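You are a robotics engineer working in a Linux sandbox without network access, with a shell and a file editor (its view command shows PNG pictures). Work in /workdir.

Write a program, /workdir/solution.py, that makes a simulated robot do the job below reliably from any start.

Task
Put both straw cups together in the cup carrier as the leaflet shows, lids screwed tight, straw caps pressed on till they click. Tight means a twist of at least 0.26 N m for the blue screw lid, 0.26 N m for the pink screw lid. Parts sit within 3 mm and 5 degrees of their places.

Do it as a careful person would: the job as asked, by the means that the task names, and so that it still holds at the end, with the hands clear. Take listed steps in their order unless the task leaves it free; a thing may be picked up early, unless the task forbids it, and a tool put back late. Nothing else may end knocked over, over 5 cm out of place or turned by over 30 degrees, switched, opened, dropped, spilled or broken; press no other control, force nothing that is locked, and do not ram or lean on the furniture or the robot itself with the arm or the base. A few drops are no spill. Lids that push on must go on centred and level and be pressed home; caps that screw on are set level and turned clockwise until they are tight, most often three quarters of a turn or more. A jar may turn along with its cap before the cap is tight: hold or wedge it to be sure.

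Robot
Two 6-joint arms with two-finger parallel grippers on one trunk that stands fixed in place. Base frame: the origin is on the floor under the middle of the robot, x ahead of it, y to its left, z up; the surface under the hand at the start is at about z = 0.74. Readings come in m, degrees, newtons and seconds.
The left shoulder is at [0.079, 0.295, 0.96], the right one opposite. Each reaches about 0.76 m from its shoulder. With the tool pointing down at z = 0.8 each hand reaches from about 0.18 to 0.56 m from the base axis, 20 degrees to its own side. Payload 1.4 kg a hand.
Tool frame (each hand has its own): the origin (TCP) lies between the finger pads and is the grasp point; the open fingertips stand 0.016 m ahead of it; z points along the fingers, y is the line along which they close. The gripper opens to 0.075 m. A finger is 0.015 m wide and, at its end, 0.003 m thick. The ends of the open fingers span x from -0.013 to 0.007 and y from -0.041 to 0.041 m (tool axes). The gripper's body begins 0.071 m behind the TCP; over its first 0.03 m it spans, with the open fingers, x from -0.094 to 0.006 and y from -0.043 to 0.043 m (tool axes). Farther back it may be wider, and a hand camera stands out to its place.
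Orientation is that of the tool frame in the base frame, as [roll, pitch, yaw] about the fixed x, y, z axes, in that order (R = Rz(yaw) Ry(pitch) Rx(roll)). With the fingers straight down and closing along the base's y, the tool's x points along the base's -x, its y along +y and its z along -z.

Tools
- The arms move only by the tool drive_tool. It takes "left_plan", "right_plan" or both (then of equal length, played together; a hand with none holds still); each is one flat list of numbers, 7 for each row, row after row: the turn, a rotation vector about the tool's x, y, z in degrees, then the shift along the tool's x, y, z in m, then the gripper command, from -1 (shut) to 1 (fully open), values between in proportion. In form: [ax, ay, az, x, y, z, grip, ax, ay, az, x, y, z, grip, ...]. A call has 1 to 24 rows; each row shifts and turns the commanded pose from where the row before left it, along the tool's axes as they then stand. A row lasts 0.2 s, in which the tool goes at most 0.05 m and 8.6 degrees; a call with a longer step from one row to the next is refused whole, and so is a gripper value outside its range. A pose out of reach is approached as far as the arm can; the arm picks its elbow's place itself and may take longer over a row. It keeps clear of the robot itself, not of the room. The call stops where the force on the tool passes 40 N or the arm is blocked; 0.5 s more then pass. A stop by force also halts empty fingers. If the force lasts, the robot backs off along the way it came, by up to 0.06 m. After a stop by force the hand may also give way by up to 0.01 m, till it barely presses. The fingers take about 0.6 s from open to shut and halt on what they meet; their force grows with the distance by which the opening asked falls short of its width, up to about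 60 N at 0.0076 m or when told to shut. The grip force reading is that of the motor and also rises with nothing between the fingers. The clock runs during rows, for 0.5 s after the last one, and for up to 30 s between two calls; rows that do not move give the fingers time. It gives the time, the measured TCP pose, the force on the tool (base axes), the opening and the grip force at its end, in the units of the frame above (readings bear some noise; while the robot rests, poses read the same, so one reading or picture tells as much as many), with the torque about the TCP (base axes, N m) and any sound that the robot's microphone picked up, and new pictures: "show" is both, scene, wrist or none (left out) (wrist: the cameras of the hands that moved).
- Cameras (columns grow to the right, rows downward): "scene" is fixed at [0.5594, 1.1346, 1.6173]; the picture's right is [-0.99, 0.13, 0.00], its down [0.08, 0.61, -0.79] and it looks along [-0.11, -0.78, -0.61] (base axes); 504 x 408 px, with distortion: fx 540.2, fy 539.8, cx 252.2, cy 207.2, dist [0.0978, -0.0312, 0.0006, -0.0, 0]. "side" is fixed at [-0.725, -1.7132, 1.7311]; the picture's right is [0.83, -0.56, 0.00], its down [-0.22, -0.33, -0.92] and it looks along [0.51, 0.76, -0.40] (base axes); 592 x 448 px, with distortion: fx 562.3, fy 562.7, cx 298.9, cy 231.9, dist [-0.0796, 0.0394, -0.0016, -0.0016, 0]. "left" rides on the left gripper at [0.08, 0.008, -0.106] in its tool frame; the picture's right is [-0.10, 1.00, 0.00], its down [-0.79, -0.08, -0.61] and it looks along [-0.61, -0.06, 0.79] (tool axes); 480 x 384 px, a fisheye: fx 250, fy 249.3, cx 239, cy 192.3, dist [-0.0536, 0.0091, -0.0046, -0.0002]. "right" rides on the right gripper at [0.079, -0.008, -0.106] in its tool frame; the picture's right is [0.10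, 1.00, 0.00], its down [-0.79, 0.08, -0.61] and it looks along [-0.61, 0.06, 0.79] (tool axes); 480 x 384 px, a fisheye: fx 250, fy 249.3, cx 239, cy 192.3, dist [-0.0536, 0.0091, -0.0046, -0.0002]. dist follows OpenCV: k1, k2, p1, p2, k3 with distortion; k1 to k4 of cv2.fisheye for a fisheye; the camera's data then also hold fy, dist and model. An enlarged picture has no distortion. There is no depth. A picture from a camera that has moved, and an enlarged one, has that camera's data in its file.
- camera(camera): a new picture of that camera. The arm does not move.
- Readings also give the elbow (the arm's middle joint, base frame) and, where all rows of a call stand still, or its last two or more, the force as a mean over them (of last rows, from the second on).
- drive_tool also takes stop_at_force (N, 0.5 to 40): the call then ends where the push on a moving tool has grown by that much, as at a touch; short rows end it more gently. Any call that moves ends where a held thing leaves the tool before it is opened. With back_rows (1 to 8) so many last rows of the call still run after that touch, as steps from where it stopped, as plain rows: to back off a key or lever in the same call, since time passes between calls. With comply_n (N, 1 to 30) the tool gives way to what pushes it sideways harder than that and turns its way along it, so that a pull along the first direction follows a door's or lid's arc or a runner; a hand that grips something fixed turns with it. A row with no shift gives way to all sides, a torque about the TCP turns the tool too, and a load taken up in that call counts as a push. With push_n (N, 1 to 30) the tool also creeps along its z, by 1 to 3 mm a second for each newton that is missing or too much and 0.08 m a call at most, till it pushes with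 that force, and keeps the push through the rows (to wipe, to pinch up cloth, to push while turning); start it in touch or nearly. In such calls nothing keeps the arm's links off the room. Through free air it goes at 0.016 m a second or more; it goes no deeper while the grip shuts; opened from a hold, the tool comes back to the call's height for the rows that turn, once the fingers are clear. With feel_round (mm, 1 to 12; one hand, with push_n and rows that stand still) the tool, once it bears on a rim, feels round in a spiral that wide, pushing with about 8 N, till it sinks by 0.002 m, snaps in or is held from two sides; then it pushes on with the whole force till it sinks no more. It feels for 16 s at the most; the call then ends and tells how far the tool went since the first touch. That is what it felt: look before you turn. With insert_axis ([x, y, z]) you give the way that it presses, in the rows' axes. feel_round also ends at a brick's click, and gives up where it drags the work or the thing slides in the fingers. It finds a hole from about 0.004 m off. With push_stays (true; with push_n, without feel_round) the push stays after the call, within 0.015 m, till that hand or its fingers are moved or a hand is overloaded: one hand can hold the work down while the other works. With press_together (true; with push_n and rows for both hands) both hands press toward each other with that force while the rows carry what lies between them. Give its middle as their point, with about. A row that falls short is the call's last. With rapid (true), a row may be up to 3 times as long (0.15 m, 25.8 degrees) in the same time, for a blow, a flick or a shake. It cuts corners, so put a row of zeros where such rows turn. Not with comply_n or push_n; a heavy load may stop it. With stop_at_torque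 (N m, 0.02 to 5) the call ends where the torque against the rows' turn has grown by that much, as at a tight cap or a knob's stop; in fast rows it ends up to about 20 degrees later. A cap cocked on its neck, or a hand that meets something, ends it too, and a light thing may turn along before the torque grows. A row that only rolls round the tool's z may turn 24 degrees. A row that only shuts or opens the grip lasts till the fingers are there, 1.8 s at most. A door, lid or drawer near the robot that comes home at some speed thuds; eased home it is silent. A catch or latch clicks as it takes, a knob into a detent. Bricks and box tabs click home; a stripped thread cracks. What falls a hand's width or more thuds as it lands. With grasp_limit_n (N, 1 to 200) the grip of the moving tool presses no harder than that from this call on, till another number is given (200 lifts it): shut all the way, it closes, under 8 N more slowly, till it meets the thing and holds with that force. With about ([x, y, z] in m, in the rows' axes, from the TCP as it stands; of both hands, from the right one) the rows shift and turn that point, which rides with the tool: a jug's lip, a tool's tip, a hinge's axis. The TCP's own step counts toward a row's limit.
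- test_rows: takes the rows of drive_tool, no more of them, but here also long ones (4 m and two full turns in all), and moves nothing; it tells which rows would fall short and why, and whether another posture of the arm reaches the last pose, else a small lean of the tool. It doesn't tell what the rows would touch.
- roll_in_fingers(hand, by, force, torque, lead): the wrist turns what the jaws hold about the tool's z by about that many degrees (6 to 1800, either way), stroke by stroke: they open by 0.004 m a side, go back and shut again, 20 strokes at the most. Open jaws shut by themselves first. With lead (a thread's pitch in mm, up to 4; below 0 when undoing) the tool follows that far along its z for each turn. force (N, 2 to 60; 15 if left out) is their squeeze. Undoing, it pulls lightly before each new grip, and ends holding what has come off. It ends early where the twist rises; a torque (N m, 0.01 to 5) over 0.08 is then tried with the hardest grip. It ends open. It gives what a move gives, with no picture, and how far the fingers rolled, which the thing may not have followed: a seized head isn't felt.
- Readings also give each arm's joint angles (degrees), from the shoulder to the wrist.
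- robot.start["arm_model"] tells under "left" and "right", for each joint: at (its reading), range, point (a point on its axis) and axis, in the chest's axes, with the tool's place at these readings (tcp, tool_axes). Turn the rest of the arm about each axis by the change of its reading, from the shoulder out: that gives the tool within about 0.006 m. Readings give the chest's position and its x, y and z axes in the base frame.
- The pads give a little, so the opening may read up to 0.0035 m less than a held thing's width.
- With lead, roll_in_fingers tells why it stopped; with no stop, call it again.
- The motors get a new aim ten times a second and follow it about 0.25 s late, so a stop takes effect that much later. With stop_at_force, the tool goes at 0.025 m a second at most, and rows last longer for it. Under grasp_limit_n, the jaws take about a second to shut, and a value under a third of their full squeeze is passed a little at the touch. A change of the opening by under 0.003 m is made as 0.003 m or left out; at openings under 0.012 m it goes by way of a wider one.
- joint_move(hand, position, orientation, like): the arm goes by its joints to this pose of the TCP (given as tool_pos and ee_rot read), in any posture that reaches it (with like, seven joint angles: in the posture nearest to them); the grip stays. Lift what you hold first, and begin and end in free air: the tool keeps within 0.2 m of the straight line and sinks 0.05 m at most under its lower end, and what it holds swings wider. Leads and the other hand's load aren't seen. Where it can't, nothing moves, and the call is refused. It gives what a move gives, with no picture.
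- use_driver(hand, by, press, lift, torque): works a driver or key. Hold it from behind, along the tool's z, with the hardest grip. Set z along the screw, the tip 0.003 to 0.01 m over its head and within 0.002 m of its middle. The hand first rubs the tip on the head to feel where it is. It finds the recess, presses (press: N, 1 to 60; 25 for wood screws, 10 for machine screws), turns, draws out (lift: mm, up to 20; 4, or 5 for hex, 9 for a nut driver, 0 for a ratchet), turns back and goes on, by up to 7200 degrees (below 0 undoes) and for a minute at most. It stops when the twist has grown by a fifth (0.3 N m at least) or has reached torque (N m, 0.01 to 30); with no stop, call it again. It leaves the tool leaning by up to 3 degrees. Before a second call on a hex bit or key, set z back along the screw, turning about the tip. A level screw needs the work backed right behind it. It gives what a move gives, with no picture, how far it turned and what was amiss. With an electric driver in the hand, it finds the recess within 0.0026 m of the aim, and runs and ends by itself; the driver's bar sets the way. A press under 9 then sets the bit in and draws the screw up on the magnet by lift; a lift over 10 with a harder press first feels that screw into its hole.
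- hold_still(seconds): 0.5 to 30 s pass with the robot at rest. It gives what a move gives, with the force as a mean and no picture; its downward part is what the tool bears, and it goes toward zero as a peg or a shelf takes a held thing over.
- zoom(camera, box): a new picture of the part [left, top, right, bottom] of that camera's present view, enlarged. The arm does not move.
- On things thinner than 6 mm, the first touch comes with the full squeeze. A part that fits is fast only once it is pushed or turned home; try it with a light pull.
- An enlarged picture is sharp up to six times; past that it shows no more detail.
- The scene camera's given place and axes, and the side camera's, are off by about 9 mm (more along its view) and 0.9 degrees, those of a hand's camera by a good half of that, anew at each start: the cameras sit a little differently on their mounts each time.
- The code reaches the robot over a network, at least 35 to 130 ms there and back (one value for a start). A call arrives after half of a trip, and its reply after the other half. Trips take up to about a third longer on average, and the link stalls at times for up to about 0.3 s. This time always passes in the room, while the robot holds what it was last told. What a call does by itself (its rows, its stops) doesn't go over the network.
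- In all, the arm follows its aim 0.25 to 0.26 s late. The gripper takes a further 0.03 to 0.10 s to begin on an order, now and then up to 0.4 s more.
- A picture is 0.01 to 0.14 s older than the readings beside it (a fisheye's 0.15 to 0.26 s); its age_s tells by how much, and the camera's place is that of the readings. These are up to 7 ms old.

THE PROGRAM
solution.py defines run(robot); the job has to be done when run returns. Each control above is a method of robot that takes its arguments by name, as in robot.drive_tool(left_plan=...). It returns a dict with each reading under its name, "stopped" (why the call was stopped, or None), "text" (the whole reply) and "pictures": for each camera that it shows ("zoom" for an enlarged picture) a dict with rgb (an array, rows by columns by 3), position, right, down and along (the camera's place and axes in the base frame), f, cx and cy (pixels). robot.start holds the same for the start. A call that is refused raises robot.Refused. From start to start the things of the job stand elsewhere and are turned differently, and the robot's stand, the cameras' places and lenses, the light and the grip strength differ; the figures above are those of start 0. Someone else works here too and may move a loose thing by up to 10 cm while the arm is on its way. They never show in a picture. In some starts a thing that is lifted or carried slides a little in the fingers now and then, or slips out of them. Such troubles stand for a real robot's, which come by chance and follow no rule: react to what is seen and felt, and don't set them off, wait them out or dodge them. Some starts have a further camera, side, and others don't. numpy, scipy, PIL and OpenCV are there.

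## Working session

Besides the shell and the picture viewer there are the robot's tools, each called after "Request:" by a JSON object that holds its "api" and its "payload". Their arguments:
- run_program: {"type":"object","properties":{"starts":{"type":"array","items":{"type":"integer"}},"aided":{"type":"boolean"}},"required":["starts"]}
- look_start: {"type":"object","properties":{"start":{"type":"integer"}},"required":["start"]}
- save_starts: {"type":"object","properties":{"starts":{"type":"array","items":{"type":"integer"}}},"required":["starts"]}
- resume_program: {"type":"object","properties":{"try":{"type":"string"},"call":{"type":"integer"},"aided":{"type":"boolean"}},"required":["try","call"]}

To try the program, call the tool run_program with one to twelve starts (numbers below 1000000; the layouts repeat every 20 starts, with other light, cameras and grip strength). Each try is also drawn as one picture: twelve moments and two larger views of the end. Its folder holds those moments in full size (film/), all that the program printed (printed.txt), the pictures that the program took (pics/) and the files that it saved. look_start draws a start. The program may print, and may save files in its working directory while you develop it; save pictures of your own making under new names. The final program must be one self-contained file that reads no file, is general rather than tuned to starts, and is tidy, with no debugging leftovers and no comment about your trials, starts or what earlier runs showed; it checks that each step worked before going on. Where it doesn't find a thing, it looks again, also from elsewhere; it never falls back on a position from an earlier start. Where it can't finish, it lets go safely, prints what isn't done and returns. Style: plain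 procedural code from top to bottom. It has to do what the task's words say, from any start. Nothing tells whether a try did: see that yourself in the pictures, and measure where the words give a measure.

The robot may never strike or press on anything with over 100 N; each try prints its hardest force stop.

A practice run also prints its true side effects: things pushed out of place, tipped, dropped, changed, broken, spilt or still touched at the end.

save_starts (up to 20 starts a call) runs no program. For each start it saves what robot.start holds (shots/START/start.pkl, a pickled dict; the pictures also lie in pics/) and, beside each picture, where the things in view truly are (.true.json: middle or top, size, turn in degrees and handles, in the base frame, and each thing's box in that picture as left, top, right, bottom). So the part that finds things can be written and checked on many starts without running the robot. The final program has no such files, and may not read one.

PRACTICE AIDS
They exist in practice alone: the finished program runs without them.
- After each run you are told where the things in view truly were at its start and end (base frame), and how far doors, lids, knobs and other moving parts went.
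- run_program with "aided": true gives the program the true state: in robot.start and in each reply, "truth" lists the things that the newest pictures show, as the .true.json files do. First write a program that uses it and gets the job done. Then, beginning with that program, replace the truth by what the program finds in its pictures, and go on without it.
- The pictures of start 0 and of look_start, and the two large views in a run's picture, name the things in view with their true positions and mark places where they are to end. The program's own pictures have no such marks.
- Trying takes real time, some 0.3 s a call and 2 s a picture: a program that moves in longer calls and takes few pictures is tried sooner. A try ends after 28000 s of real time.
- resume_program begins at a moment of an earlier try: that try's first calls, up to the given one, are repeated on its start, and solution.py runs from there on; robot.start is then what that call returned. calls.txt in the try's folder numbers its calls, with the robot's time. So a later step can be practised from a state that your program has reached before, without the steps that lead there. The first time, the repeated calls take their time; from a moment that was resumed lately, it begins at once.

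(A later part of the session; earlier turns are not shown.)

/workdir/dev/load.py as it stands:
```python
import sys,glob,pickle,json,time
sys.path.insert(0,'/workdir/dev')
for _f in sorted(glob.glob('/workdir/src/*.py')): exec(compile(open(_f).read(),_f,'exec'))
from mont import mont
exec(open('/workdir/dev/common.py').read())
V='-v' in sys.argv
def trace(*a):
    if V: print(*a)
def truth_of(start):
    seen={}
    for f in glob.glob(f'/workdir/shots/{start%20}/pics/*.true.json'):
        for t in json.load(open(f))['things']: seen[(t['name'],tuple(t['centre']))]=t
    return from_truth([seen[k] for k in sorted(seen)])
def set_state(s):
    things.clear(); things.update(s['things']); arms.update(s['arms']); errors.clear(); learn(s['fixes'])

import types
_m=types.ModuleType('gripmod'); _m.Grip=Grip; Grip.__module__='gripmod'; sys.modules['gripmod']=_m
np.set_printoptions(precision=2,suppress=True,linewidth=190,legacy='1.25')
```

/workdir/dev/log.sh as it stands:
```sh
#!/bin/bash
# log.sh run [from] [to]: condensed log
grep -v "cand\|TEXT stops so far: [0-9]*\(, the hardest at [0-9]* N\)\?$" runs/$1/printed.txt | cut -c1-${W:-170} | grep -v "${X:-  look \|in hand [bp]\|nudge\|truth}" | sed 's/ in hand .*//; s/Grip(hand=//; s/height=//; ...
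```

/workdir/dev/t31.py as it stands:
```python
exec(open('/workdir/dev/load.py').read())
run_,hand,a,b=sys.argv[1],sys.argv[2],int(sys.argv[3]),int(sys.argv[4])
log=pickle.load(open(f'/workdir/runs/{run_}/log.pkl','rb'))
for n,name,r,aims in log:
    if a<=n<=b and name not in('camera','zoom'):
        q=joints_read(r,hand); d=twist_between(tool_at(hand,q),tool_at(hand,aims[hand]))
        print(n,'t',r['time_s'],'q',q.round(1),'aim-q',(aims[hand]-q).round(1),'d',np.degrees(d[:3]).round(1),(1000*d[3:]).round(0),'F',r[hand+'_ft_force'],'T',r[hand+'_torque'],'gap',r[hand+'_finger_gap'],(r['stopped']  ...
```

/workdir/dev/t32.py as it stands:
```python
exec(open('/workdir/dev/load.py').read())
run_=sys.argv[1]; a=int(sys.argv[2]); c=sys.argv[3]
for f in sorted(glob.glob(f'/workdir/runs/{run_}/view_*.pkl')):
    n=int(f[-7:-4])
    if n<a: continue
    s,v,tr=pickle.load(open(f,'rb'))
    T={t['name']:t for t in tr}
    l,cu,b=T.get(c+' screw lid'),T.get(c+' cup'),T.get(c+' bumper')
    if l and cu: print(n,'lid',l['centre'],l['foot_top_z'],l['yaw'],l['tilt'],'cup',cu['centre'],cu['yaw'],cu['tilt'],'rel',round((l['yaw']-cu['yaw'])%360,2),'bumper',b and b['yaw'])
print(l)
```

Request:
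{"api": "resume_program", "payload": {"try": "019_start45", "call": 276, "aided": true}}

```text
start 45: the program crashed; ended at 789 s after 363 calls; force stops 0; side effects: sc blue tip is still touched; picture: runs/020_start45/film.png
truly, at the start (base frame, m): cup carrier middle [0.452, -0.14, 0.748], turned -90.0 degrees; blue bumper middle [0.394, 0.027, 0.756], turned 171.0 degrees; blue cup middle [0.245, -0.013, 0.787], turned -27.0 degrees; fruit basket middle [0.591, 0.222, 0.779], turned -90.0 degrees; blue straw middle [0.555, -0.178, 0.81], turned 13.0 degrees; pink bumper middle [0.392, -0.474, 0.756], turned 13.0 degrees; pink cup middle [0.494, -0.336, 0.787], turned -178.0 degrees; fruit basket middle [0.351, -0.365, 0.779], turned -154.0 degrees; pink straw middle [0.569, -0.237, 0.81], turned 13.0 degrees; blue screw lid middle [0.434, 0.191, 0.755], turned 141.0 degrees; blue straw cap middle [0.594, -0.058, 0.749], turned 21.0 degrees; pink screw lid middle [0.32, -0.282, 0.755], turned -159.0 degrees; pink straw cap middle [0.717, -0.339, 0.749], turned 11.0 degrees; straw stand middle [0.562, -0.208, 0.76], turned -77.0 degrees
truly, at the end (base frame, m): cup carrier middle [0.45, -0.14, 0.748], turned -90.0 degrees; blue bumper middle [0.452, -0.089, 0.761], turned 142.0 degrees; blue cup middle [0.452, -0.089, 0.796], turned 135.0 degrees; blue straw middle [0.452, -0.089, 0.842], turned 38.0 degrees; pink bumper middle [0.453, -0.193, 0.761], turned 47.0 degrees; pink cup middle [0.453, -0.193, 0.796], turned 74.0 degrees; fruit basket middle [0.453, -0.192, 0.812], turned 113.0 degrees; pink straw middle [0.453, -0.193, 0.842], turned 28.0 degrees; blue screw lid middle [0.452, -0.089, 0.846], turned -67.0 degrees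; blue straw cap middle [0.598, -0.06, 0.773], turned -10.0 degrees; pink screw lid middle [0.453, -0.193, 0.846], turned -66.0 degrees; pink straw cap middle [0.717, -0.339, 0.749], turned 11.0 degrees; leaflet middle [0.749, -0.025, 0.873], turned -95.0 degrees; straw stand middle [0.562, -0.208, 0.76], turned -77.0 degrees
e commanded pose is now the measured one
blue cap: stopped in row 1 (left hand): the arm was blocked; the commanded pose is now the measured one
[639 789s] real 4350
Traceback (most recent call last):
  File "solution.py", line 2121, in run
    try: f(robot)
         ~^^^^^^^
  File "solution.py", line 2139, in run
    resumed(robot,['/workdir/runs/019_start45/state_276.pkl','/workdir/runs/019_start40/state_311.pkl'],['blue lid','pink cap'])
    ~~~~~~~^^^^^^^^^^^^^^^^^^^^^^^^^^^^^^^^^^^^^^^^^^^^^^^^^^^^^^^^^^^^^^^^^^^^^^^^^^^^^^^^^^^^^^^^^^^^^^^^^^^^^^^^^^^^^^^^^^^^^
  File "solution.py", line 2137, in resumed
    path=min(paths,key=far); print('from',path,round(far(path),4)); go_on(robot,path,first)
                                                                    ~~~~~^^^^^^^^^^^^^^^^^^
  File "solution.py", line 2128, in go_on
    if 'bumper' in name or things[BASE[name]].get('home'): assemble(robot,name)
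                                                           ~~~~~~~~^^^^^^^^^^^^
  File "solution.py", line 2040, in assemble
    recover(robot, name)
    ~~~~~~~^^^^^^^^^^^^^
  File "solution.py", line 2131, in recover
    DEV['troubles']+=1; return _recover(robot,name)
                               ~~~~~~~~^^^^^^^^^^^^
  File "solution.py", line 1987, in recover
    lift_out(robot, name)
    ~~~~~~~~^^^^^^^^^^^^^
  File "solution.py", line 1819, in lift_out
    rise(robot, part["held"], max(lift, 0.012))
    ~~~~^^^^^^^^^^^^^^^^^^^^^^^^^^^^^^^^^^^^^^^
  File "solution.py", line 887, in rise
    move_freely(robot, {hand: path}, 0.08)
    ~~~~~~~~~~~^^^^^^^^^^^^^^^^^^^^^^^^^^^
  File "solution.py", line 873, in move_freely
    follow(robot, paths, speed, still)
    ~~~~~~^^^^^^^^^^^^^^^^^^^^^^^^^^^^
  File "solution.py", line 849, in follow
    send(robot, aims, still)
    ~~~~^^^^^^^^^^^^^^^^^^^^
  File "solution.py", line 812, in send
    reply = robot.drive_tool(**{hand + "_plan": np.ravel(rows[i:i + 24]).tolist() for hand, rows in plans.items()},
  File "solution.py", line 2103, in call
    if DEV['t']>DEV['limit'] or DEV['troubles']>DEV['most']: raise RuntimeError('dev limit')
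                                                             ^^^^^^^^^^^^^^^^^^^^^^^^^^^^^^^
RuntimeError: dev limit
```

```bash
cd /workdir; W=210 dev/log.sh 020_start45 | grep -v "^\[[0-9]* [0-9]*s\] *$" | head -150
```

```text
from /workdir/runs/019_start45/state_276.pkl 0.0005
[276 0s] settled? blue lid [ 0.03 -0.18  6.46] 1.0
[276 0s] screw 'right', 0.012, tilt=10) 500 280
[285 291s]    turned [-1.4 -1.7 11.8] [-0.03 -0.14  0.06]
[286 292s] stroke 220 [ 0.45 -0.09  0.83]
[295 313s]    turned [-2.5 -2.4 11.2] [-0.01 -0.14  0.11]
[296 315s] stroke 440 [ 0.45 -0.09  0.83]
[303 332s]    turned [ 1.3 -0.7 11.2] [0.09 0.08 0.27]
[304 333s] stroke 580 [ 0.45 -0.09  0.83]
[308 336s] STATE blue lid False
[308 336s] settled? blue lid [ 0.44 -1.28  0.87] 1.0
[308 336s] tightening (0.018365432701547765, 0.02, 'left', -0.031, tilt=-60), 70, Grip(hand='right', height=0.012, tilt=35, skew=0), 80)
[312 346s]    missing {'blue bumper': (98, 0.28), 'pink bumper': (59, 0.27)}
[327 366s]    wring 3.0 [5.3 0.4 0.6] [-0.14  0.06  0.33] [ 0.3 -0.3  0.6] [ 0.12  0.1  -0.26] 0.0569 0.0507 [-0.81 -0.08 -0.42] [-0.69  0.76  0.2 ]
[328 367s]    wring 5.5 [7.  2.  0.1] [-0.12  0.03  0.57] [ 4.  -0.2  0.5] [ 0.21  0.01 -0.47] 0.0569 0.0507 [-0.5   0.01 -0.4 ] [-0.93 -0.24  0.2 ]
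[329 368s] stroke 5.5 0.57
[336 379s] STATE blue lid False
[336 379s] settled? blue lid [-1.43 -1.44  1.95] 1.2
[336 379s] STATE blue lid True
[336 379s] plan pink lid 2.8 'right', 0.012, tilt=-5) 0 None
[350 398s] align pink lid [-1.84 -1.84 13.23] 0.7
[355 402s] align pink lid [ 1.11 -1.15  1.23] 0.3
[360 405s] align pink lid [0.51 0.14 0.58] 0.4
[365 408s] align pink lid [ 0.04 -0.37  6.87] 0.2
[369 411s] entering pink lid [-0.63 -0.22  1.14] [-3.3 -1.3  4.2]
[372 413s] align pink lid [-3.96 -1.09 10.64] 2.2
[378 417s] align pink lid [-0.62  0.12  4.33] 0.4
[382 420s] entering pink lid [1.48 0.09 0.29] [-3.9 -0.6  3.6]
[385 422s] align pink lid [ 0.41 -0.72 12.08] 0.8
[391 426s] align pink lid [ 1.11 -0.24  2.5 ] 0.3
[396 430s] align pink lid [ 0.24 -0.65  2.63] 0.5
[400 432s] entering pink lid [-0.04  0.18  0.92] [-3.8 -0.6  3.6]
[403 434s] align pink lid [-1.91  0.45 16.3 ] 0.3
[406 436s] align pink lid [-0.15 -0.46  6.94] 0.5
[409 438s] entering pink lid [ 0.77 -1.63 -4.97] [-0.5  0.   1.2]
[410 439s] down pink lid [ 4.62 -0.39 13.16] [ 6.5 -0.4  6.4]
[411 441s] down pink lid [ 2.66 -0.02  6.31] [ 0.7 -0.5  3.8]
[415 444s] STATE pink lid False
[415 444s] settled? pink lid [ 3.31 -1.64  6.6 ] 1.9
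[415 444s] screw 'right', 0.012, tilt=10) 480 260
[419 451s]    missing {'blue bumper': (51, 0.25), 'blue basket': (36, 0.06)}
[425 464s]    turned [-3.2 -0.8 12.3] [ 0.03 -0.2   0.1 ]
[426 465s] stroke 220 [ 0.45 -0.2   0.83]
[433 483s]    turned [ 0.1  0.2 12.1] [-0.1  -0.17  0.1 ]
[434 485s] stroke 440 [ 0.45 -0.2   0.83]
[441 501s]    turned [-3.4 -2.3 12.5] [ 0.19 -0.19  0.23]
[442 503s] stroke 580 [ 0.45 -0.2   0.83]
[446 506s] STATE pink lid False
[446 506s] settled? pink lid [ 4.49 -1.48  0.75] 1.5
[446 506s] tightening (0.016248823614141258, 0.01763377716951938, 'right', -0.031, tilt=-60), 270, Grip(hand='left', height=0.012, tilt=45, skew=0), 310)
[451 513s]    missing {'pink basket': (24, 0.08)}
[455 522s]    missing {'pink basket': (60, 0.27)}
[461 529s]    wring 3.0 [-3.   2.3  0.3] [ 0.01 -0.07  0.33] [ 1.6  0.8 -1.2] [-0.15 -0.1  -0.18] 0.0569 0.0508 [-0.36  0.81  0.1 ] [-0.02 -0.37  0.37]
[462 530s]    wring 5.5 [-4.   2.6 -0.8] [0.   0.08 0.59] [ 2.7 -0.5 -0.5] [-0.1  -0.02 -0.42] 0.0569 0.0508 [-0.33  1.9   0.19] [-0.13 -0.41  0.42]
[463 531s] stroke 5.5 0.59
[467 534s]    missing {'pink basket': (52, 0.27)}
[470 543s] STATE pink lid False
[470 543s] settled? pink lid [ 3.92 -1.    0.1 ] 1.8
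[470 543s] STATE pink lid True
[470 543s] plan blue straw 0.2 'right', 0.1245, tilt=20) 15 None
[485 562s] align blue straw [-2.24 -0.93 14.29] 0.4
[491 566s] align blue straw [0.61 0.43 5.79] 0.4
[496 569s] align blue straw [-0.08 -0.12  3.43] 0.2
[499 571s] entering blue straw [-0.91 -0.73 -3.76] [-0.6 -0.1 -0.2]
[502 572s] entering blue straw [ -0.06   1.65 -15.61] [5.3 3.3 1.8]
[503 575s] down blue straw [1.14 2.08 0.06] [0.4 0.2 2. ]
[507 578s] STATE blue straw False
[507 578s] settled? blue straw [-0.38  0.15  0.78] 0.4
[507 578s] STATE blue straw True
[507 578s] plan pink straw 0.2 'right', 0.1245, tilt=20) 0 None
[519 591s] align pink straw [-4.92  2.04 16.95] 1.0
[526 596s]    missing {'blue basket': (27, 0.3)}
[526 596s] align pink straw [1.09 0.56 4.94] 0.3
[531 599s]    missing {'blue basket': (27, 0.3)}
[531 599s] align pink straw [-1.23 -0.14  2.67] 0.1
[536 603s]    missing {'pink basket': (63, 0.27)}
[536 603s] align pink straw [-1.68  1.04  2.6 ] 0.2
[541 606s] align pink straw [1.09 0.19 6.33] 0.5
[546 610s]    missing {'blue basket': (27, 0.26), 'pink basket': (51, 0.16)}
[546 610s] entering pink straw [-2.89 -0.61 -7.96] [-4.5 -1.5 -1.7]
[549 612s]    missing {'blue basket': (29, 0.21), 'pink basket': (51, 0.29)}
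[549 612s] entering pink straw [ -0.88   0.28 -19.22] [4.9 3.  2. ]
[550 614s] down pink straw [-2.15 -1.21 -0.78] [2.  0.5 7.5]
[554 617s]    missing {'blue basket': (37, 0.16)}
[554 617s] STATE pink straw False
[554 617s] settled? pink straw [-1.16  0.21  1.19] 1.2
[554 617s] STATE pink straw True
[557 620s] plan blue cap 21.3 'left', 0.011, tilt=130, skew=120) 0 [0.41 0.08 0.75]
[561 630s]    missing {'blue lid': (25, 0.12)}
blue cap: the fingers missed it
[574 654s]    missing {'blue straw': (54, 0.19)}
[574 654s] plan blue cap 21.6 'left', 0.011, tilt=130, skew=120) 0 [0.4  0.09 0.75]
blue cap: the fingers missed it
[591 692s] plan blue cap 21.9 'left', 0.011, tilt=130, skew=120) 0 [0.4  0.09 0.75]
blue cap: the fingers missed it
[608 727s] plan blue cap 21.9 'left', 0.011, tilt=130, skew=120) 0 [0.4  0.09 0.75]
blue cap: the fingers missed it
[625 764s] plan blue cap 21.5 'left', 0.011, tilt=130, skew=120) 0 [0.4  0.09 0.75]
[639 789s]    TEXT stops so far: 1 | stopped in row 1 (left hand): the arm was blocked; the commanded pose is now the measured one
blue cap: stopped in row 1 (left hand): the arm was blocked; the commanded pose is now the measured one
[639 789s] real 4350
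Traceback (most recent call last):
  File "solution.py", line 2121, in run
    try: f(robot)
         ~^^^^^^^
  File "solution.py", line 2139, in run
    resumed(robot,['/workdir/runs/019_start45/state_276.pkl','/workdir/runs/019_start40/state_311.pkl'],['blue lid','pink cap'])
    ~~~~~~~^^^^^^^^^^^^^^^^^^^^^^^^^^^^^^^^^^^^^^^^^^^^^^^^^^^^^^^^^^^^^^^^^^^^^^^^^^^^^^^^^^^^^^^^^^^^^^^^^^^^^^^^^^^^^^^^^^^^^
  File "solution.py", line 2137, in resumed
    path=min(paths,key=far); print('from',path,round(far(path),4)); go_on(robot,path,first)
                                                                    ~~~~~^^^^^^^^^^^^^^^^^^
  File "solution.py", line 2128, in go_on
    if 'bumper' in name or things[BASE[name]].get('home'): assemble(robot,name)
                                                           ~~~~~~~~^^^^^^^^^^^^
  File "solution.py", line 2040, in assemble
    recover(robot, name)
    ~~~~~~~^^^^^^^^^^^^^
  File "solution.py", line 2131, in recover
    DEV['troubles']+=1; return _recover(robot,name)
                               ~~~~~~~~^^^^^^^^^^^^
  File "solution.py", line 1987, in recover
    lift_out(robot, name)
    ~~~~~~~~^^^^^^^^^^^^^
  File "solution.py", line 1819, in lift_out
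    rise(robot, part["held"], max(lift, 0.012))
    ~~~~^^^^^^^^^^^^^^^^^^^^^^^^^^^^^^^^^^^^^^^
  File "solution.py", line 887, in rise
    move_freely(robot, {hand: path}, 0.08)
    ~~~~~~~~~~~^^^^^^^^^^^^^^^^^^^^^^^^^^^
  File "solution.py", line 873, in move_freely
    follow(robot, paths, speed, still)
    ~~~~~~^^^^^^^^^^^^^^^^^^^^^^^^^^^^
  File "solution.py", line 849, in follow
    send(robot, aims, still)
    ~~~~^^^^^^^^^^^^^^^^^^^^
  File "solution.py", line 812, in send
    reply = robot.drive_tool(**{hand + "_plan": np.ravel(rows[i:i + 24]).tolist() for hand, rows in plans.items()},
  File "solution.py", line 2103, in call
    if DEV['t']>DEV['limit'] or DEV['troubles']>DEV['most']: raise RuntimeError('dev limit')
                                                             ^^^^^^^^^^^^^^^^^^^^^^^^^^^^^^^
RuntimeError: dev limit
```

View /workdir/runs/020_start45/film.png

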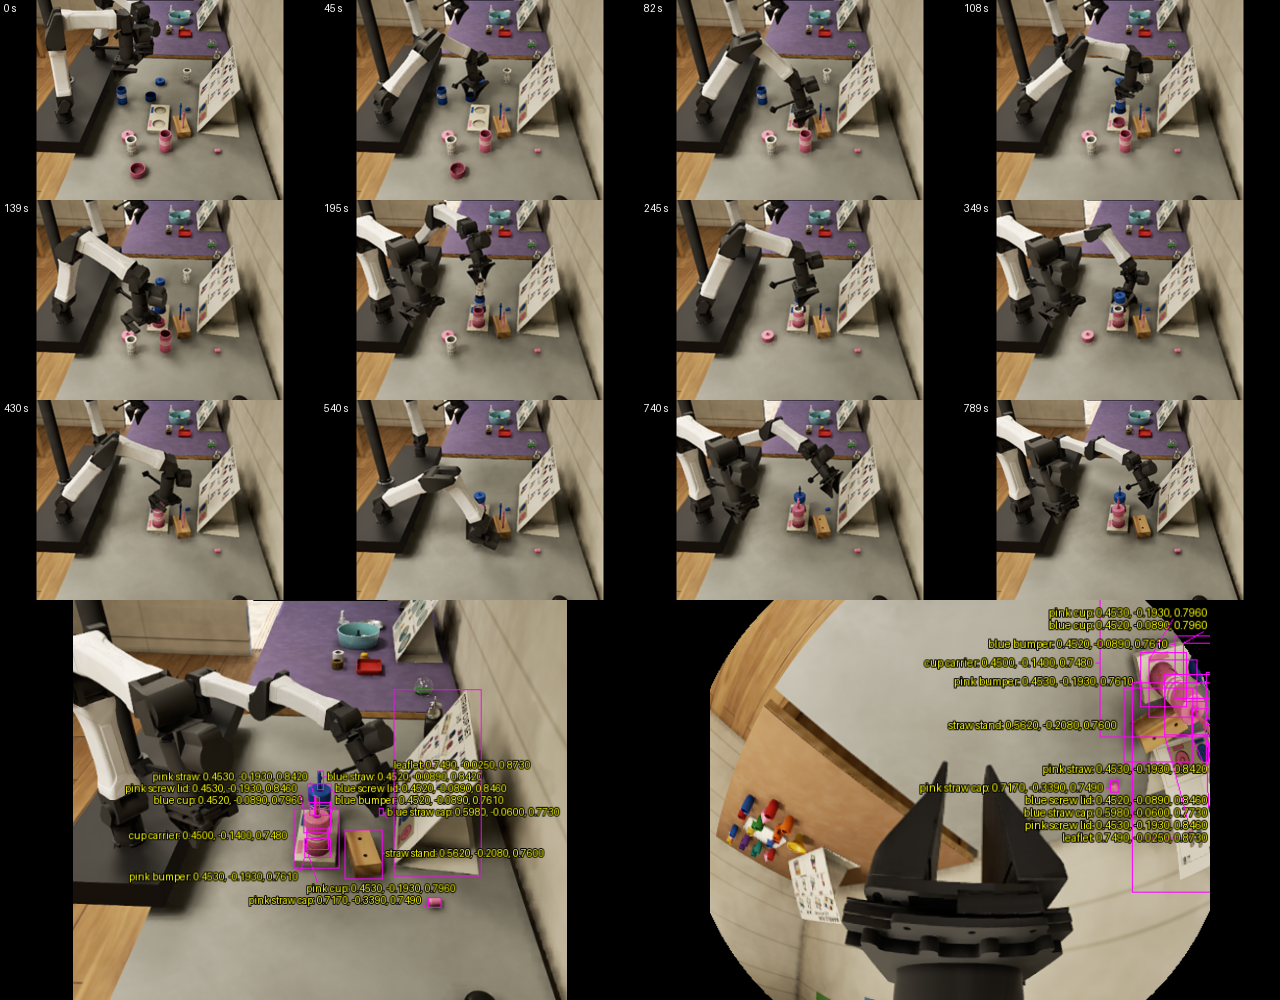

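```bash
cd /workdir; export OMP_NUM_THREADS=1 OPENBLAS_NUM_THREADS=1; X=zzzz W=230 dev/log.sh 020_start45 | sed -n '/^\[557 /,/real/p' | grep -v "^\[[0-9]* [0-9]*s\] *$" | head -60; python3 dev/t31.py 020_start45 left 557 575;  python3 dev/t31.py 020_start45 left 625 640; python3 dev/t29.py 020_start45 561b 563 570b 630
```

```text
[557 620s]   look r innov [-0.2  0.1 -0.3  1.3 -0.5  1. ] stand:59/0.8 pcap:34/0.7 blid:69/0.7 bstraw:40/0.9 LOST ['blue cap']
[557 620s] plan blue cap 21.3 'left', 0.011, tilt=130, skew=120) 0 [0.41 0.08 0.75]
[561 630s]    missing {'blue lid': (25, 0.12)}
[561 630s]   look l innov [ 0.3  0.  -0.6  0.7  3.4  2.1] carrier:73/1.0 stand:106/0.9 bcap:82/1.0 pcap:19/1.0 bbumper:16/0.8 pbumper:30/0.5 plid:30/0.6 
[564 634s]   look l innov [ 0.2  0.  -0.2 -4.4  2.5  1. ] carrier:37/0.9 stand:96/0.5 bcap:38/0.9 bbumper:13/1.0 pbumper:16/0.8 
blue cap: the fingers missed it
[574 654s]    missing {'blue straw': (54, 0.19)}
[574 654s]   look r innov [ 0.1 -0.1 -0.2 -0.7 -0.1  0.2] stand:55/0.4 pcap:30/0.7 blid:79/0.7 LOST ['blue cap']
[574 654s] plan blue cap 21.6 'left', 0.011, tilt=130, skew=120) 0 [0.4  0.09 0.75]
[578 665s]   look l innov [ 0.1  0.2 -0.2  1.6 -0.2 -0.1] stand:106/0.3 bcap:57/0.9 pcap:26/0.9 
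[581 670s]   look l innov [ 0.3  0.  -0.3 -1.7 -1.3  0.5] stand:106/0.3 bcap:42/1.0 pcap:18/0.9 
blue cap: the fingers missed it
[591 692s]   look r innov [-0.4 -0.  -0.4 -0.2  0.6  0.2] stand:53/0.4 pcap:31/0.4 blid:62/0.8 bstraw:48/1.0 LOST ['blue cap']
[591 692s] plan blue cap 21.9 'left', 0.011, tilt=130, skew=120) 0 [0.4  0.09 0.75]
[595 703s]   look l innov [-0.3 -0.3  0.4 -0.2 -0.5  5.5] stand:102/0.4 bcap:32/1.0 pcap:26/0.8 
[598 706s]   look l innov [-0.5  0.1  0.1  2.4  2.1 -3.3] carrier:32/0.9 stand:106/0.5 bcap:40/0.9 bbumper:11/0.7 pbumper:16/0.6 
blue cap: the fingers missed it
[608 727s]   look r innov [-0.5  0.   0.1 -0.9  1.1 -0.2] stand:49/0.3 pcap:25/0.6 blid:57/0.8 bstraw:44/1.0 LOST ['blue cap']
[608 727s] plan blue cap 21.9 'left', 0.011, tilt=130, skew=120) 0 [0.4  0.09 0.75]
[612 738s]   look l innov [ 0.2  0.4  0.   1.3 -0.7 -1.2] stand:109/0.9 bcap:66/1.0 pcap:23/0.9 
[615 743s]   look l innov [ 0.2  0.1  0.1 -0.6  0.2 -1.6] stand:106/0.9 bcap:42/1.0 pcap:21/1.0 
blue cap: the fingers missed it
[625 764s]   look r innov [ 0.2  0.2  0.3 -0.8  0.4  0.5] stand:57/0.8 pcap:30/0.7 blid:69/0.8 bstraw:40/1.0 LOST ['blue cap']
[625 764s] plan blue cap 21.5 'left', 0.011, tilt=130, skew=120) 0 [0.4  0.09 0.75]
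[629 775s]   look l innov [ 0.   0.2 -0.1  0.6  0.3 -0.4] stand:100/0.8 bcap:39/1.0 pcap:26/1.0 
[632 780s]   look l innov [-0.4 -0.7  0.2  3.6 -2.6  8.6] carrier:56/1.0 stand:106/0.9 bcap:40/1.0 pcap:16/0.9 pbumper:16/0.8 
[639 789s]    TEXT stops so far: 1 | stopped in row 1 (left hand): the arm was blocked; the commanded pose is now the measured one
blue cap: stopped in row 1 (left hand): the arm was blocked; the commanded pose is now the measured one
[639 789s] real 4350
558 t 625.2 q [ 40.2  -6.5 101.8  71.9   0.7  -0.1] aim-q [ 0.  -0.8  0.3  0.1  0.5  0.5] d [ 0.6 -0.1  0.7] [-3. -1.  2.] F [1.9, -0.6, 0.7] T [0.04, -0.07, 0.05] gap 0.0718 
559 t 630.2 q [-33.4  75.8  29.2  36.6  -5.   -6.5] aim-q [ 0.6  4.2 -5.6  2.4  0.4 -0.7] d [1.1 0.4 0.3] [  5.   7. -15.] F [-0.2, 1.0, 2.0] T [0.01, 0.02, 0.01] gap 0.0449 
562 t 632.0 q [-32.5  84.2  18.7  40.5  -3.7  -6. ] aim-q [ 0.2 -0.4 -0.3  0.   0.1  0.2] d [-0.4 -0.6  0.4] [3. 1. 6.] F [3.8, -2.8, -0.3] T [0.04, 0.1, -0.06] gap 0.0449 
563 t 633.6 q [-32.7  84.2  23.7  33.8  -3.9  -6.2] aim-q [ 0.1  0.5  0.5  0.1 -0.5 -0.4] d [ 0.5  1.  -0.6] [-4.  2. -9.] F [-9.6, 5.5, 2.9] T [-0.02, -0.06, 0.04] gap 0.0449 
565 t 634.9 q [-32.4  79.   26.9  27.3  -3.6  -6.2] aim-q [  0.3  11.1 -24.9  12.    0.3  -0.5] d [-0.5 -1.8  0.2] [ 7.  1. 14.] F [1.5, -1.2, -1.1] T [-0.02, 0.07, -0.01] gap 0.0449 
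566 t 636.9 q [-32.3  76.5  27.1  25.9  -3.5  -6.3] aim-q [  0.1  13.5 -25.1  13.4  -0.   -0.1] d [1.  1.6 0.1] [ -3.   3. -16.] F [1.7, -1.6, -0.5] T [0.01, 0.01, 0.04] gap 0.0449 
567 t 639.1 q [-32.5  80.1  23.1  28.9  -3.8  -6.2] aim-q [ -0.    9.9 -21.1  10.5   0.3   0.2] d [-0.3 -0.6  0.4] [ 1. -0.  5.] F [1.5, -1.1, -0.8] T [0.02, 0.06, -0.07] gap 0.0449 
568 t 642.2 q [-32.4  80.7  20.2  30.4  -3.7  -6.1] aim-q [-0.1  0.1  2.4 -1.1  0.2  0.1] d [0.8 1.2 0.1] [ -4.   2. -16.] F [1.8, -1.5, -1.2] T [0.01, 0.05, 0.02] gap 0.0 
569 t 643.6 q [-32.4  78.5  25.2  27.4  -3.8  -6.1] aim-q [-0.1  2.3 -2.6  1.9  0.3  0.1] d [0.9 1.2 0.2] [ -3.   1. -13.] F [-6.2, 4.1, -1.8] T [-0.02, -0.08, -0.02] gap 0.036 
570 t 645.5 q [-32.3  65.1  30.8  23.6  -3.3  -5.8] aim-q [ -0.2  13.7 -28.8  14.2   0.4   0.2] d [-0.4 -0.8  0.2] [ 3. -4.  7.] F [-8.7, 5.0, -3.5] T [-0.04, -0.06, -0.02] gap 0.036 
571 t 650.6 q [ 39.8  -6.7 103.8  69.4  -0.7   0.2] aim-q [-0.1 -0.1 -1.4  2.2  1.6 -0. ] d [0.8 1.6 0.2] [-6.  0.  6.] F [3.7, 0.9, 2.8] T [0.01, 0.01, -0.02] gap 0.036 
572 t 654.4 q [ 39.8  -6.6 103.8  69.5  -0.7   0.2] aim-q [ 0.3 -1.2  0.5  0.3  0.5  0.4] d [ 0.5 -0.   0.8] [-5. -1.  2.] F [2.2, 0.8, 0.6] T [0.04, 0.0, 0.01] gap 0.036 
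575 t 660.2 q [ 39.8  -6.7 103.9  69.5  -0.8   0.2] aim-q [ 0.2 -1.1  0.4  0.3  0.5  0.5] d [ 0.5 -0.   0.8] [-4. -1.  2.] F [1.6, 0.4, 1.6] T [0.07, 0.02, 0.0] gap 0.036 
626 t 770.1 q [ 38.9  -6.4 102.4  71.2   1.3   0.4] aim-q [ 0.2 -1.   0.4  0.4  0.3  0.4] d [ 0.3 -0.   0.7] [-4. -1.  2.] F [3.3, 0.5, 0.8] T [0.02, -0.06, -0.03] gap 0.036 
627 t 775.3 q [-32.7  73.4  26.5  29.9  -4.1  -6.2] aim-q [ -0.1  12.3 -24.5  13.    0.7  -0.5] d [1.1 0.2 0.2] [-0.  2. -5.] F [3.7, -2.1, 1.5] T [-0.03, -0.01, -0.03] gap 0.045 
630 t 777.7 q [-32.7  74.8  28.3  30.9  -3.2  -5.1] aim-q [ -0.3  11.6 -26.3  12.1   0.5   0.3] d [-1.3 -2.2  0.3] [ 6. -7. 18.] F [-0.2, 1.0, -2.6] T [0.01, 0.0, -0.08] gap 0.045 
631 t 779.7 q [-32.8  84.6  19.   36.   -3.2  -5.3] aim-q [-0.3  3.8 -3.2  2.3  0.5  0. ] d [1.9 2.3 0. ] [ -9.   4. -26.] F [4.1, -1.8, -2.0] T [-0.01, 0.07, -0.02] gap 0.045 
633 t 781.4 q [-32.8  88.3  15.8  38.4  -3.3  -5.4] aim-q [-0.1  1.4 -0.9  0.3 -0.1 -0.2] d [ 0.5  0.7 -0.3] [ -3.   1. -11.] F [2.7, -2.3, 2.6] T [0.09, 0.05, 0.12] gap 0.045 
634 t 782.4 q [-32.7  86.8  18.4  36.2  -3.2  -5.3] aim-q [-0.1  2.8 -3.6  2.  -0.2  0.2] d [ 0.4  1.2 -0.1] [ -4.   1. -12.] F [0.9, -0.3, 4.8] T [0.09, -0.12, 0.05] gap 0.045 
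635 t 783.3 q [-32.7  87.6  16.7  37.6  -3.3  -5.4] aim-q [-0.2  2.  -1.9  1.1 -0.3  0. ] d [ 0.5  1.1 -0.3] [ -5.   0. -12.] F [-4.3, 3.1, 4.8] T [0.04, -0.13, 0.07] gap 0.045 
636 t 785.9 q [-32.7  87.2  15.5  38.1  -3.3  -5.4] aim-q [-0.2  1.1  0.6 -0.  -0.2  0.1] d [ 0.8  1.6 -0.2] [ -7.   1. -16.] F [-3.3, 2.2, 7.0] T [0.01, -0.09, 0.07] gap 0.0264 
637 t 787.8 q [-32.5  78.6   0.8  35.9  -3.1  -5.4] aim-q [-0.1  5.5  1.2  6.4  0.7 -0.2] d [ 7.5 10.8  0.4] [-19.  13. -94.] F [1.2, -0.6, 2.6] T [-0.07, -0.07, 0.01] gap 0.0262 
639 t 789.1 q [-32.5  76.9  17.   33.8  -3.   -5.3] aim-q [ -0.    0.6 -16.8   2.6   0.5  -0.3] d [ -6.9 -11.7   0.3] [ 15.  -8. 108.] F [1.4, -0.9, 2.2] T [-0.1, -0.12, 0.0] gap 0.0262 STOP
561b 0.36s carrier:73/1.0 stand:106/0.9 bcap:82/1.0 pcap:19/1.0 bbumper:16/0.8 pbumper:30/0.5 plid:30/0.6 NoneTraceback (most recent call last):
  File "/workdir/dev/t29.py", line 22, in <module>
    v,tr=load_view(f'/workdir/runs/{sys.argv[1]}/view_{int(n.rstrip("zb")):03d}.pkl'); t0=time.time(); m=take_in(v)
         ~~~~~~~~~^^^^^^^^^^^^^^^^^^^^^^^^^^^^^^^^^^^^^^^^^^^^^^^^^^^^^^^^^^^^^^^^^^^
  File "/workdir/dev/t29.py", line 10, in load_view
    st,v,tr=pickle.load(open(path,'rb')); set_state(st); v.setdefault('other',np.zeros((0,4)))
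                        ~~~~^^^^^^^^^^^
FileNotFoundError: [Errno 2] No such file or directory: '/workdir/runs/020_start45/view_563.pkl'
```

```bash
cd /workdir; export OMP_NUM_THREADS=1 OPENBLAS_NUM_THREADS=1; X="in hand [bp]" W=200 dev/log.sh 020_start45 | sed -n '/^\[350 /,/^\[415 .*screw/p' | grep -v "^\[[0-9]* [0-9]*s\] *$" | sed 's/carrier.* pcup/pcup/' | head -90; python3 dev/t36.py 020_start45 -p; python3 dev/t32.py 020_start45 276 blue | head -14;  python3 dev/t32.py 020_start45 410 pink | head -16
```

```text
[350 398s]   look r innov [ 0.3 -0.5  0.3 -0.5 -1.7 -0.6] pcup:55/0.6 blid:87/0.9 
[350 398s] align pink lid [-1.84 -1.84 13.23] 0.7
        truth pink screw lid [0.453, -0.196] z0.864 yaw 156 t2 | pink cup [0.453, -0.193] z0.749 yaw -163 t0
[351 400s]    nudge [ 0.85 -0.57  3.42] [0.1  0.   0.16 0.   0.   0.  ]
[352 401s]    nudge [ 0.58 -0.68  2.72] [0.14 0.   0.   0.   0.   0.45]
[355 402s]   look r innov [ 0.2 -0.1 -0.1  0.5 -0.6 -0.3] pcup:56/0.8 blid:86/0.9 
[355 402s] align pink lid [ 1.11 -1.15  1.23] 0.3
        truth pink screw lid [0.452, -0.194] z0.852 yaw 157 t2 | pink cup [0.453, -0.193] z0.749 yaw -163 t0
[355 402s]    nudge [ 1.11 -1.15  1.23] [0.   0.   0.   0.   0.54 0.99]
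[356 403s]    nudge [-0.05  0.52  0.4 ] [ 0.    0.   -0.08  0.    0.    0.64]
[357 404s]    nudge [0.66 0.33 0.19] [0.   0.   0.   0.15 0.   0.  ]
[360 405s]   look r innov [-0.1 -0.1  0.   0.2  0.1 -0.5] pcup:48/0.8 blid:87/0.8 
[360 405s] align pink lid [0.51 0.14 0.58] 0.4
        truth pink screw lid [0.451, -0.192] z0.851 yaw 158 t2 | pink cup [0.453, -0.193] z0.749 yaw -163 t0
[361 406s]    nudge [-1.39 -0.86  3.01] [ 0.1   0.   -0.36  0.    0.    0.  ]
[362 407s]    nudge [ 1.32 -0.2   8.47] [ 0.    0.    0.36  0.    0.   -0.44]
[365 408s]   look r innov [-0.  -0.1  0.1 -0.3  0.3 -0.3] pcup:54/0.7 blid:85/0.8 pbasket:12/0.7 
[365 408s] align pink lid [ 0.04 -0.37  6.87] 0.2
        truth pink screw lid [0.452, -0.192] z0.858 yaw 156 t2 | pink cup [0.453, -0.193] z0.749 yaw -163 t0
[369 411s]   look r innov [ 0.  -0.1 -0.   0.3 -0.3  1.3] pcup:43/0.8 blid:87/0.9 
[369 411s] entering pink lid [-0.63 -0.22  1.14] [-3.3 -1.3  4.2]
        truth pink screw lid [0.449, -0.192] z0.851 yaw 156 t2 | pink cup [0.453, -0.193] z0.749 yaw -163 t0
[372 413s]   look r innov [-0.  -0.   0.   0.3  0.5 -1.9] pcup:56/0.9 blid:86/0.9 
[372 413s] align pink lid [-3.96 -1.09 10.64] 2.2
        truth pink screw lid [0.449, -0.192] z0.86 yaw 156 t3 | pink cup [0.453, -0.193] z0.749 yaw -163 t0
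[373 414s]    nudge [ 0.78 -1.11  4.49] [0.   0.   0.13 0.   0.37 0.  ]
[374 415s]    nudge [-0.78  0.34  4.74] [ 0.    0.    0.   -0.22  0.    0.52]
[375 416s]    nudge [-0.67  0.27  4.75] [ 0.    0.    0.   -0.19  0.    0.43]
[378 417s]   look r innov [ 0.1  0.1  0.2 -0.8  1.4 -0.4] pcup:64/0.8 blid:84/0.8 
[378 417s] align pink lid [-0.62  0.12  4.33] 0.4
        truth pink screw lid [0.449, -0.19] z0.855 yaw 157 t2 | pink cup [0.453, -0.193] z0.749 yaw -163 t0
[382 420s]   look r innov [-0.1 -0.3 -0.   0.4  0.1  1.3] pcup:62/0.7 blid:85/0.9 
[382 420s] entering pink lid [1.48 0.09 0.29] [-3.9 -0.6  3.6]
        truth pink screw lid [0.45, -0.19] z0.851 yaw 157 t1 | pink cup [0.453, -0.193] z0.749 yaw -163 t0
[385 422s]   look r innov [-0.  -0.1  0.1 -0.1  0.3 -1.1] pcup:70/0.7 blid:83/0.8 pbasket:18/0.8 
[385 422s] align pink lid [ 0.41 -0.72 12.08] 0.8
        truth pink screw lid [0.451, -0.19] z0.862 yaw 157 t1 | pink cup [0.453, -0.193] z0.749 yaw -163 t0
[386 423s]    nudge [-0.55 -0.36  6.37] [ 0.    0.    0.   -0.08  0.   -0.36]
[387 424s]    nudge [-0.82  0.    4.41] [ 0.    0.    0.   -0.19  0.    0.12]
[388 425s]    nudge [-0.49  0.02  3.52] [ 0.    0.    0.   -0.12  0.    0.1 ]
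[391 426s]   look r innov [-0.  -0.1  0.1  0.2 -0.1  0.2] pcup:60/0.8 blid:84/0.8 pbasket:11/0.9 
[391 426s] align pink lid [ 1.11 -0.24  2.5 ] 0.3
        truth pink screw lid [0.45, -0.19] z0.853 yaw 156 t1 | pink cup [0.453, -0.193] z0.749 yaw -163 t0
[391 426s]    nudge [ 1.11 -0.24  2.5 ] [ 0.    0.    0.    0.28  0.   -0.45]
[392 427s]    nudge [-0.62 -0.05  3.01] [ 0.    0.    0.    0.   -0.11 -0.71]
[393 429s]    nudge [-0.68  0.48  2.49] [ 0.    0.    0.    0.   -0.27 -0.64]
[396 430s]   look r innov [ 0.  -0.   0.2  0.3  0.2 -0.1] pcup:55/0.9 blid:85/0.9 
[396 430s] align pink lid [ 0.24 -0.65  2.63] 0.5
        truth pink screw lid [0.449, -0.19] z0.853 yaw 155 t2 | pink cup [0.453, -0.193] z0.749 yaw -163 t0
[400 432s]   look r innov [-0.1 -0.  -0.  -0.  -0.2  1. ] pcup:51/0.9 blid:85/0.9 
[400 432s] entering pink lid [-0.04  0.18  0.92] [-3.8 -0.6  3.6]
        truth pink screw lid [0.449, -0.19] z0.852 yaw 154 t2 | pink cup [0.453, -0.193] z0.749 yaw -162 t0
[403 434s]   look r innov [-0.1  0.  -0.1 -0.7 -0.5 -1.7] pcup:72/0.8 blid:82/0.9 pbasket:21/0.9 
[403 434s] align pink lid [-1.91  0.45 16.3 ] 0.3
        truth pink screw lid [0.452, -0.19] z0.867 yaw 154 t1 | pink cup [0.453, -0.193] z0.749 yaw -162 t0
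[406 436s]   look r innov [-0.1 -0.1 -0.1 -0.2 -0.4  1.2] pcup:65/0.8 blid:84/0.9 pbasket:18/0.8 
[406 436s] align pink lid [-0.15 -0.46  6.94] 0.5
        truth pink screw lid [0.451, -0.191] z0.858 yaw 156 t1 | pink cup [0.453, -0.193] z0.749 yaw -162 t0
[409 438s]   look r innov [ 0.  -0.2 -0.1  0.6 -0.3  0.2] pcup:55/0.9 blid:85/0.9 pbasket:12/0.9 
[409 438s] entering pink lid [ 0.77 -1.63 -4.97] [-0.5  0.   1.2]
        truth pink screw lid [0.45, -0.192] z0.844 yaw 156 t2 | pink cup [0.452, -0.193] z0.749 yaw -162 t0
[410 439s] down pink lid [ 4.62 -0.39 13.16] [ 6.5 -0.4  6.4]
[411 441s] down pink lid [ 2.66 -0.02  6.31] [ 0.7 -0.5  3.8]
[415 444s]   look r innov [-0.  -0.1  0.   0.6  0.6 -1. ] carrier:236/0.9 stand:90/0.6 bcap:34/1.0 bbumper:60/0.6 pbumper:62/0.9 pstraw:28/1.0 blid:83/0.8 pbasket:15/0.9 plid:209/0.7 
[415 444s] STATE pink lid False
        truth pink screw lid [0.451, -0.192] z0.836 yaw 156 t0
[415 444s] settled? pink lid [ 3.31 -1.64  6.6 ] 1.9
[415 444s] screw 'right', 0.012, tilt=10) 480 260
020_start45 350 pink lid 13.2 [0.4 1.9 0.7] 0.7 [2] 
020_start45 355 pink lid 1.2 [2.  1.4 0.7] 0.3 [2] 
020_start45 360 pink lid 0.6 [2.8 0.7 1.1] 0.4 [2] 
020_start45 365 pink lid 6.9 [2.9 0.9 0.4] 0.2 [2] 
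020_start45 369 pink lid 1.1 [3.6 1.3 0.6] 1.1 [2] 
020_start45 372 pink lid 10.6 [3.5 0.9 1.1] 2.2 [3] 
020_start45 378 pink lid 4.3 [5.4 0.1 0.8] 0.4 [2] 
020_start45 382 pink lid 0.3 [ 5.3 -0.1  0.8] 0.2 [1] 
020_start45 385 pink lid 12.1 [5.3 0.2 1.6] 0.8 [1] 
020_start45 391 pink lid 2.5 [4.7 0.2 1. ] 0.3 [1] 
020_start45 396 pink lid 2.6 [5.1 0.4 1.1] 0.5 [2] 
020_start45 400 pink lid 0.9 [5.  0.3 0.4] 0.8 [2] 
020_start45 403 pink lid 16.3 [4.6 0.1 0.8] 0.3 [1] 
020_start45 406 pink lid 6.9 [5.2 0.2 1.4] 0.5 [1] 
020_start45 409 pink lid -5.0 [ 4.  -0.3  1.5] 1.0 [2] 
020_start45 485 blue straw 14.3 [ 3.6  0.4 -5.7] 0.4 [1] 
020_start45 491 blue straw 5.8 [ 2.9  0.1 -6.2] 0.4 [0] 
020_start45 496 blue straw 3.4 [ 3.2  0.5 -6.6] 0.2 [1] 
020_start45 499 blue straw -3.8 [ 2.8  0.3 -6.8] 1.1 [1] 
020_start45 502 blue straw -15.6 [ 1.   0.1 -5.6] 0.7 [0] 
020_start45 519 pink straw 16.9 [-1.7  0.5  1.9] 1.0 [1] 
020_start45 526 pink straw 4.9 [-1.1  0.2  0.9] 0.3 [1] 
020_start45 531 pink straw 2.7 [-1.7 -0.3  1.7] 0.1 [1] 
020_start45 536 pink straw 2.6 [-1.1 -0.6  1.6] 0.2 [1] 
020_start45 541 pink straw 6.3 [-1.   0.1  1.3] 0.5 [1] 
020_start45 546 pink straw -8.0 [-2.1  0.1  1. ] 2.7 [3] 
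020_start45 549 pink straw -19.2 [-1.5 -0.2  0.8] 0.5 [1] 
lid        14 mean [4.  0.6 0.9] sd [1.5 0.6 0.3] xy rms 4.33 max 5.4
lid in     1 mean [ 4.  -0.3  1.5] sd [0. 0. 0.] xy rms 4.01 max 4.0
straw      8 mean [ 0.4  0.1 -1.4] sd [2.2 0.4 3.7] xy rms 2.29 max 3.7
straw in   4 mean [ 0.   0.1 -2.7] sd [2.  0.2 3.6] xy rms 2.0 max 2.8
all xy 3.53 z 2.86 base unseen 0 of 27 7s
279 lid [0.453, -0.087, 0.851] [0.836, 0.866] 155.0 0 cup [0.453, -0.087, 0.796] -101.0 0 rel 256.0 bumper 158.0
281 lid [0.453, -0.087, 0.851] [0.836, 0.866] 155.0 0 cup [0.453, -0.087, 0.796] -101.0 0 rel 256.0 bumper 158.0
290 lid [0.452, -0.087, 0.849] [0.833, 0.864] -65.0 0 cup [0.452, -0.087, 0.796] -109.0 0 rel 44.0 bumper 155.0
300 lid [0.452, -0.088, 0.846] [0.831, 0.861] 75.0 0 cup [0.452, -0.088, 0.796] -116.0 0 rel 191.0 bumper 153.0
308 lid [0.452, -0.09, 0.846] [0.831, 0.861] -64.0 0 cup [0.452, -0.09, 0.796] 135.0 0 rel 161.0 bumper 142.0
312 lid [0.452, -0.09, 0.846] [0.831, 0.861] -64.0 0 cup [0.452, -0.09, 0.796] 135.0 0 rel 161.0 bumper 142.0
315 lid [0.452, -0.09, 0.846] [0.831, 0.861] -64.0 0 cup [0.452, -0.09, 0.796] 135.0 0 rel 161.0 bumper 142.0
322 lid [0.452, -0.089, 0.846] [0.831, 0.861] -63.0 0 cup [0.452, -0.089, 0.796] 136.0 0 rel 161.0 bumper 142.0
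324 lid [0.452, -0.089, 0.846] [0.831, 0.861] -63.0 0 cup [0.452, -0.089, 0.796] 136.0 0 rel 161.0 bumper 142.0
333 lid [0.451, -0.089, 0.846] [0.83, 0.861] -67.0 1 cup [0.451, -0.089, 0.796] 136.0 1 rel 157.0 bumper 143.0
340 lid [0.452, -0.089, 0.846] [0.831, 0.861] -67.0 0 cup [0.452, -0.089, 0.796] 136.0 0 rel 157.0 bumper 143.0
342 lid [0.452, -0.089, 0.846] [0.831, 0.861] -67.0 0 cup [0.452, -0.089, 0.796] 136.0 0 rel 157.0 bumper 143.0
347 lid [0.452, -0.089, 0.846] [0.831, 0.861] -67.0 0 cup [0.452, -0.089, 0.796] 136.0 0 rel 157.0 bumper 143.0
350 lid [0.452, -0.089, 0.846] [0.831, 0.861] -67.0 0 cup [0.452, -0.089, 0.796] 136.0 0 rel 157.0 bumper 143.0
415 lid [0.451, -0.192, 0.851] [0.836, 0.866] 156.0 0 cup [0.451, -0.192, 0.796] -162.0 0 rel 318.0 bumper 61.0
419 lid [0.451, -0.192, 0.851] [0.836, 0.866] 156.0 0 cup [0.451, -0.192, 0.796] -162.0 0 rel 318.0 bumper 61.0
421 lid [0.451, -0.192, 0.851] [0.836, 0.866] 156.0 0 cup [0.451, -0.192, 0.796] -162.0 0 rel 318.0 bumper 61.0
430 lid [0.452, -0.191, 0.849] [0.833, 0.864] -64.0 0 cup [0.452, -0.191, 0.796] -170.0 0 rel 106.0 bumper 59.0
438 lid [0.452, -0.191, 0.846] [0.831, 0.861] 76.0 0 cup [0.452, -0.191, 0.796] -178.0 0 rel 254.0 bumper 56.0
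446 lid [0.451, -0.193, 0.846] [0.831, 0.861] -62.0 0 cup [0.451, -0.193, 0.796] 75.0 0 rel 223.0 bumper 47.0
449 lid [0.451, -0.193, 0.846] [0.831, 0.861] -62.0 0 cup [0.451, -0.193, 0.796] 75.0 0 rel 223.0 bumper 47.0
451 lid [0.451, -0.193, 0.846] [0.831, 0.861] -62.0 0 cup [0.451, -0.193, 0.796] 75.0 0 rel 223.0 bumper 47.0
455 lid [0.453, -0.193, 0.846] [0.831, 0.861] -63.0 0 cup [0.453, -0.193, 0.796] 74.0 0 rel 223.0 bumper 47.0
458 lid [0.453, -0.193, 0.846] [0.831, 0.861] -63.0 0 cup [0.453, -0.193, 0.796] 74.0 0 rel 223.0 bumper 47.0
467 lid [0.453, -0.193, 0.846] [0.83, 0.861] -66.0 0 cup [0.453, -0.193, 0.796] 74.0 0 rel 220.0 bumper 47.0
473 lid [0.453, -0.193, 0.846] [0.831, 0.861] -66.0 0 cup [0.453, -0.193, 0.796] 74.0 0 rel 220.0 bumper 47.0
475 lid [0.453, -0.193, 0.846] [0.831, 0.861] -66.0 0 cup [0.453, -0.193, 0.796] 74.0 0 rel 220.0 bumper 47.0
482 lid [0.453, -0.193, 0.846] [0.831, 0.861] -66.0 0 cup [0.453, -0.193, 0.796] 74.0 0 rel 220.0 bumper 47.0
485 lid [0.453, -0.193, 0.846] [0.831, 0.861] -66.0 0 cup [0.453, -0.193, 0.796] 74.0 0 rel 220.0 bumper 47.0
491 lid [0.453, -0.193, 0.846] [0.831, 0.861] -66.0 0 cup [0.453, -0.193, 0.796] 74.0 0 rel 220.0 bumper 47.0
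```

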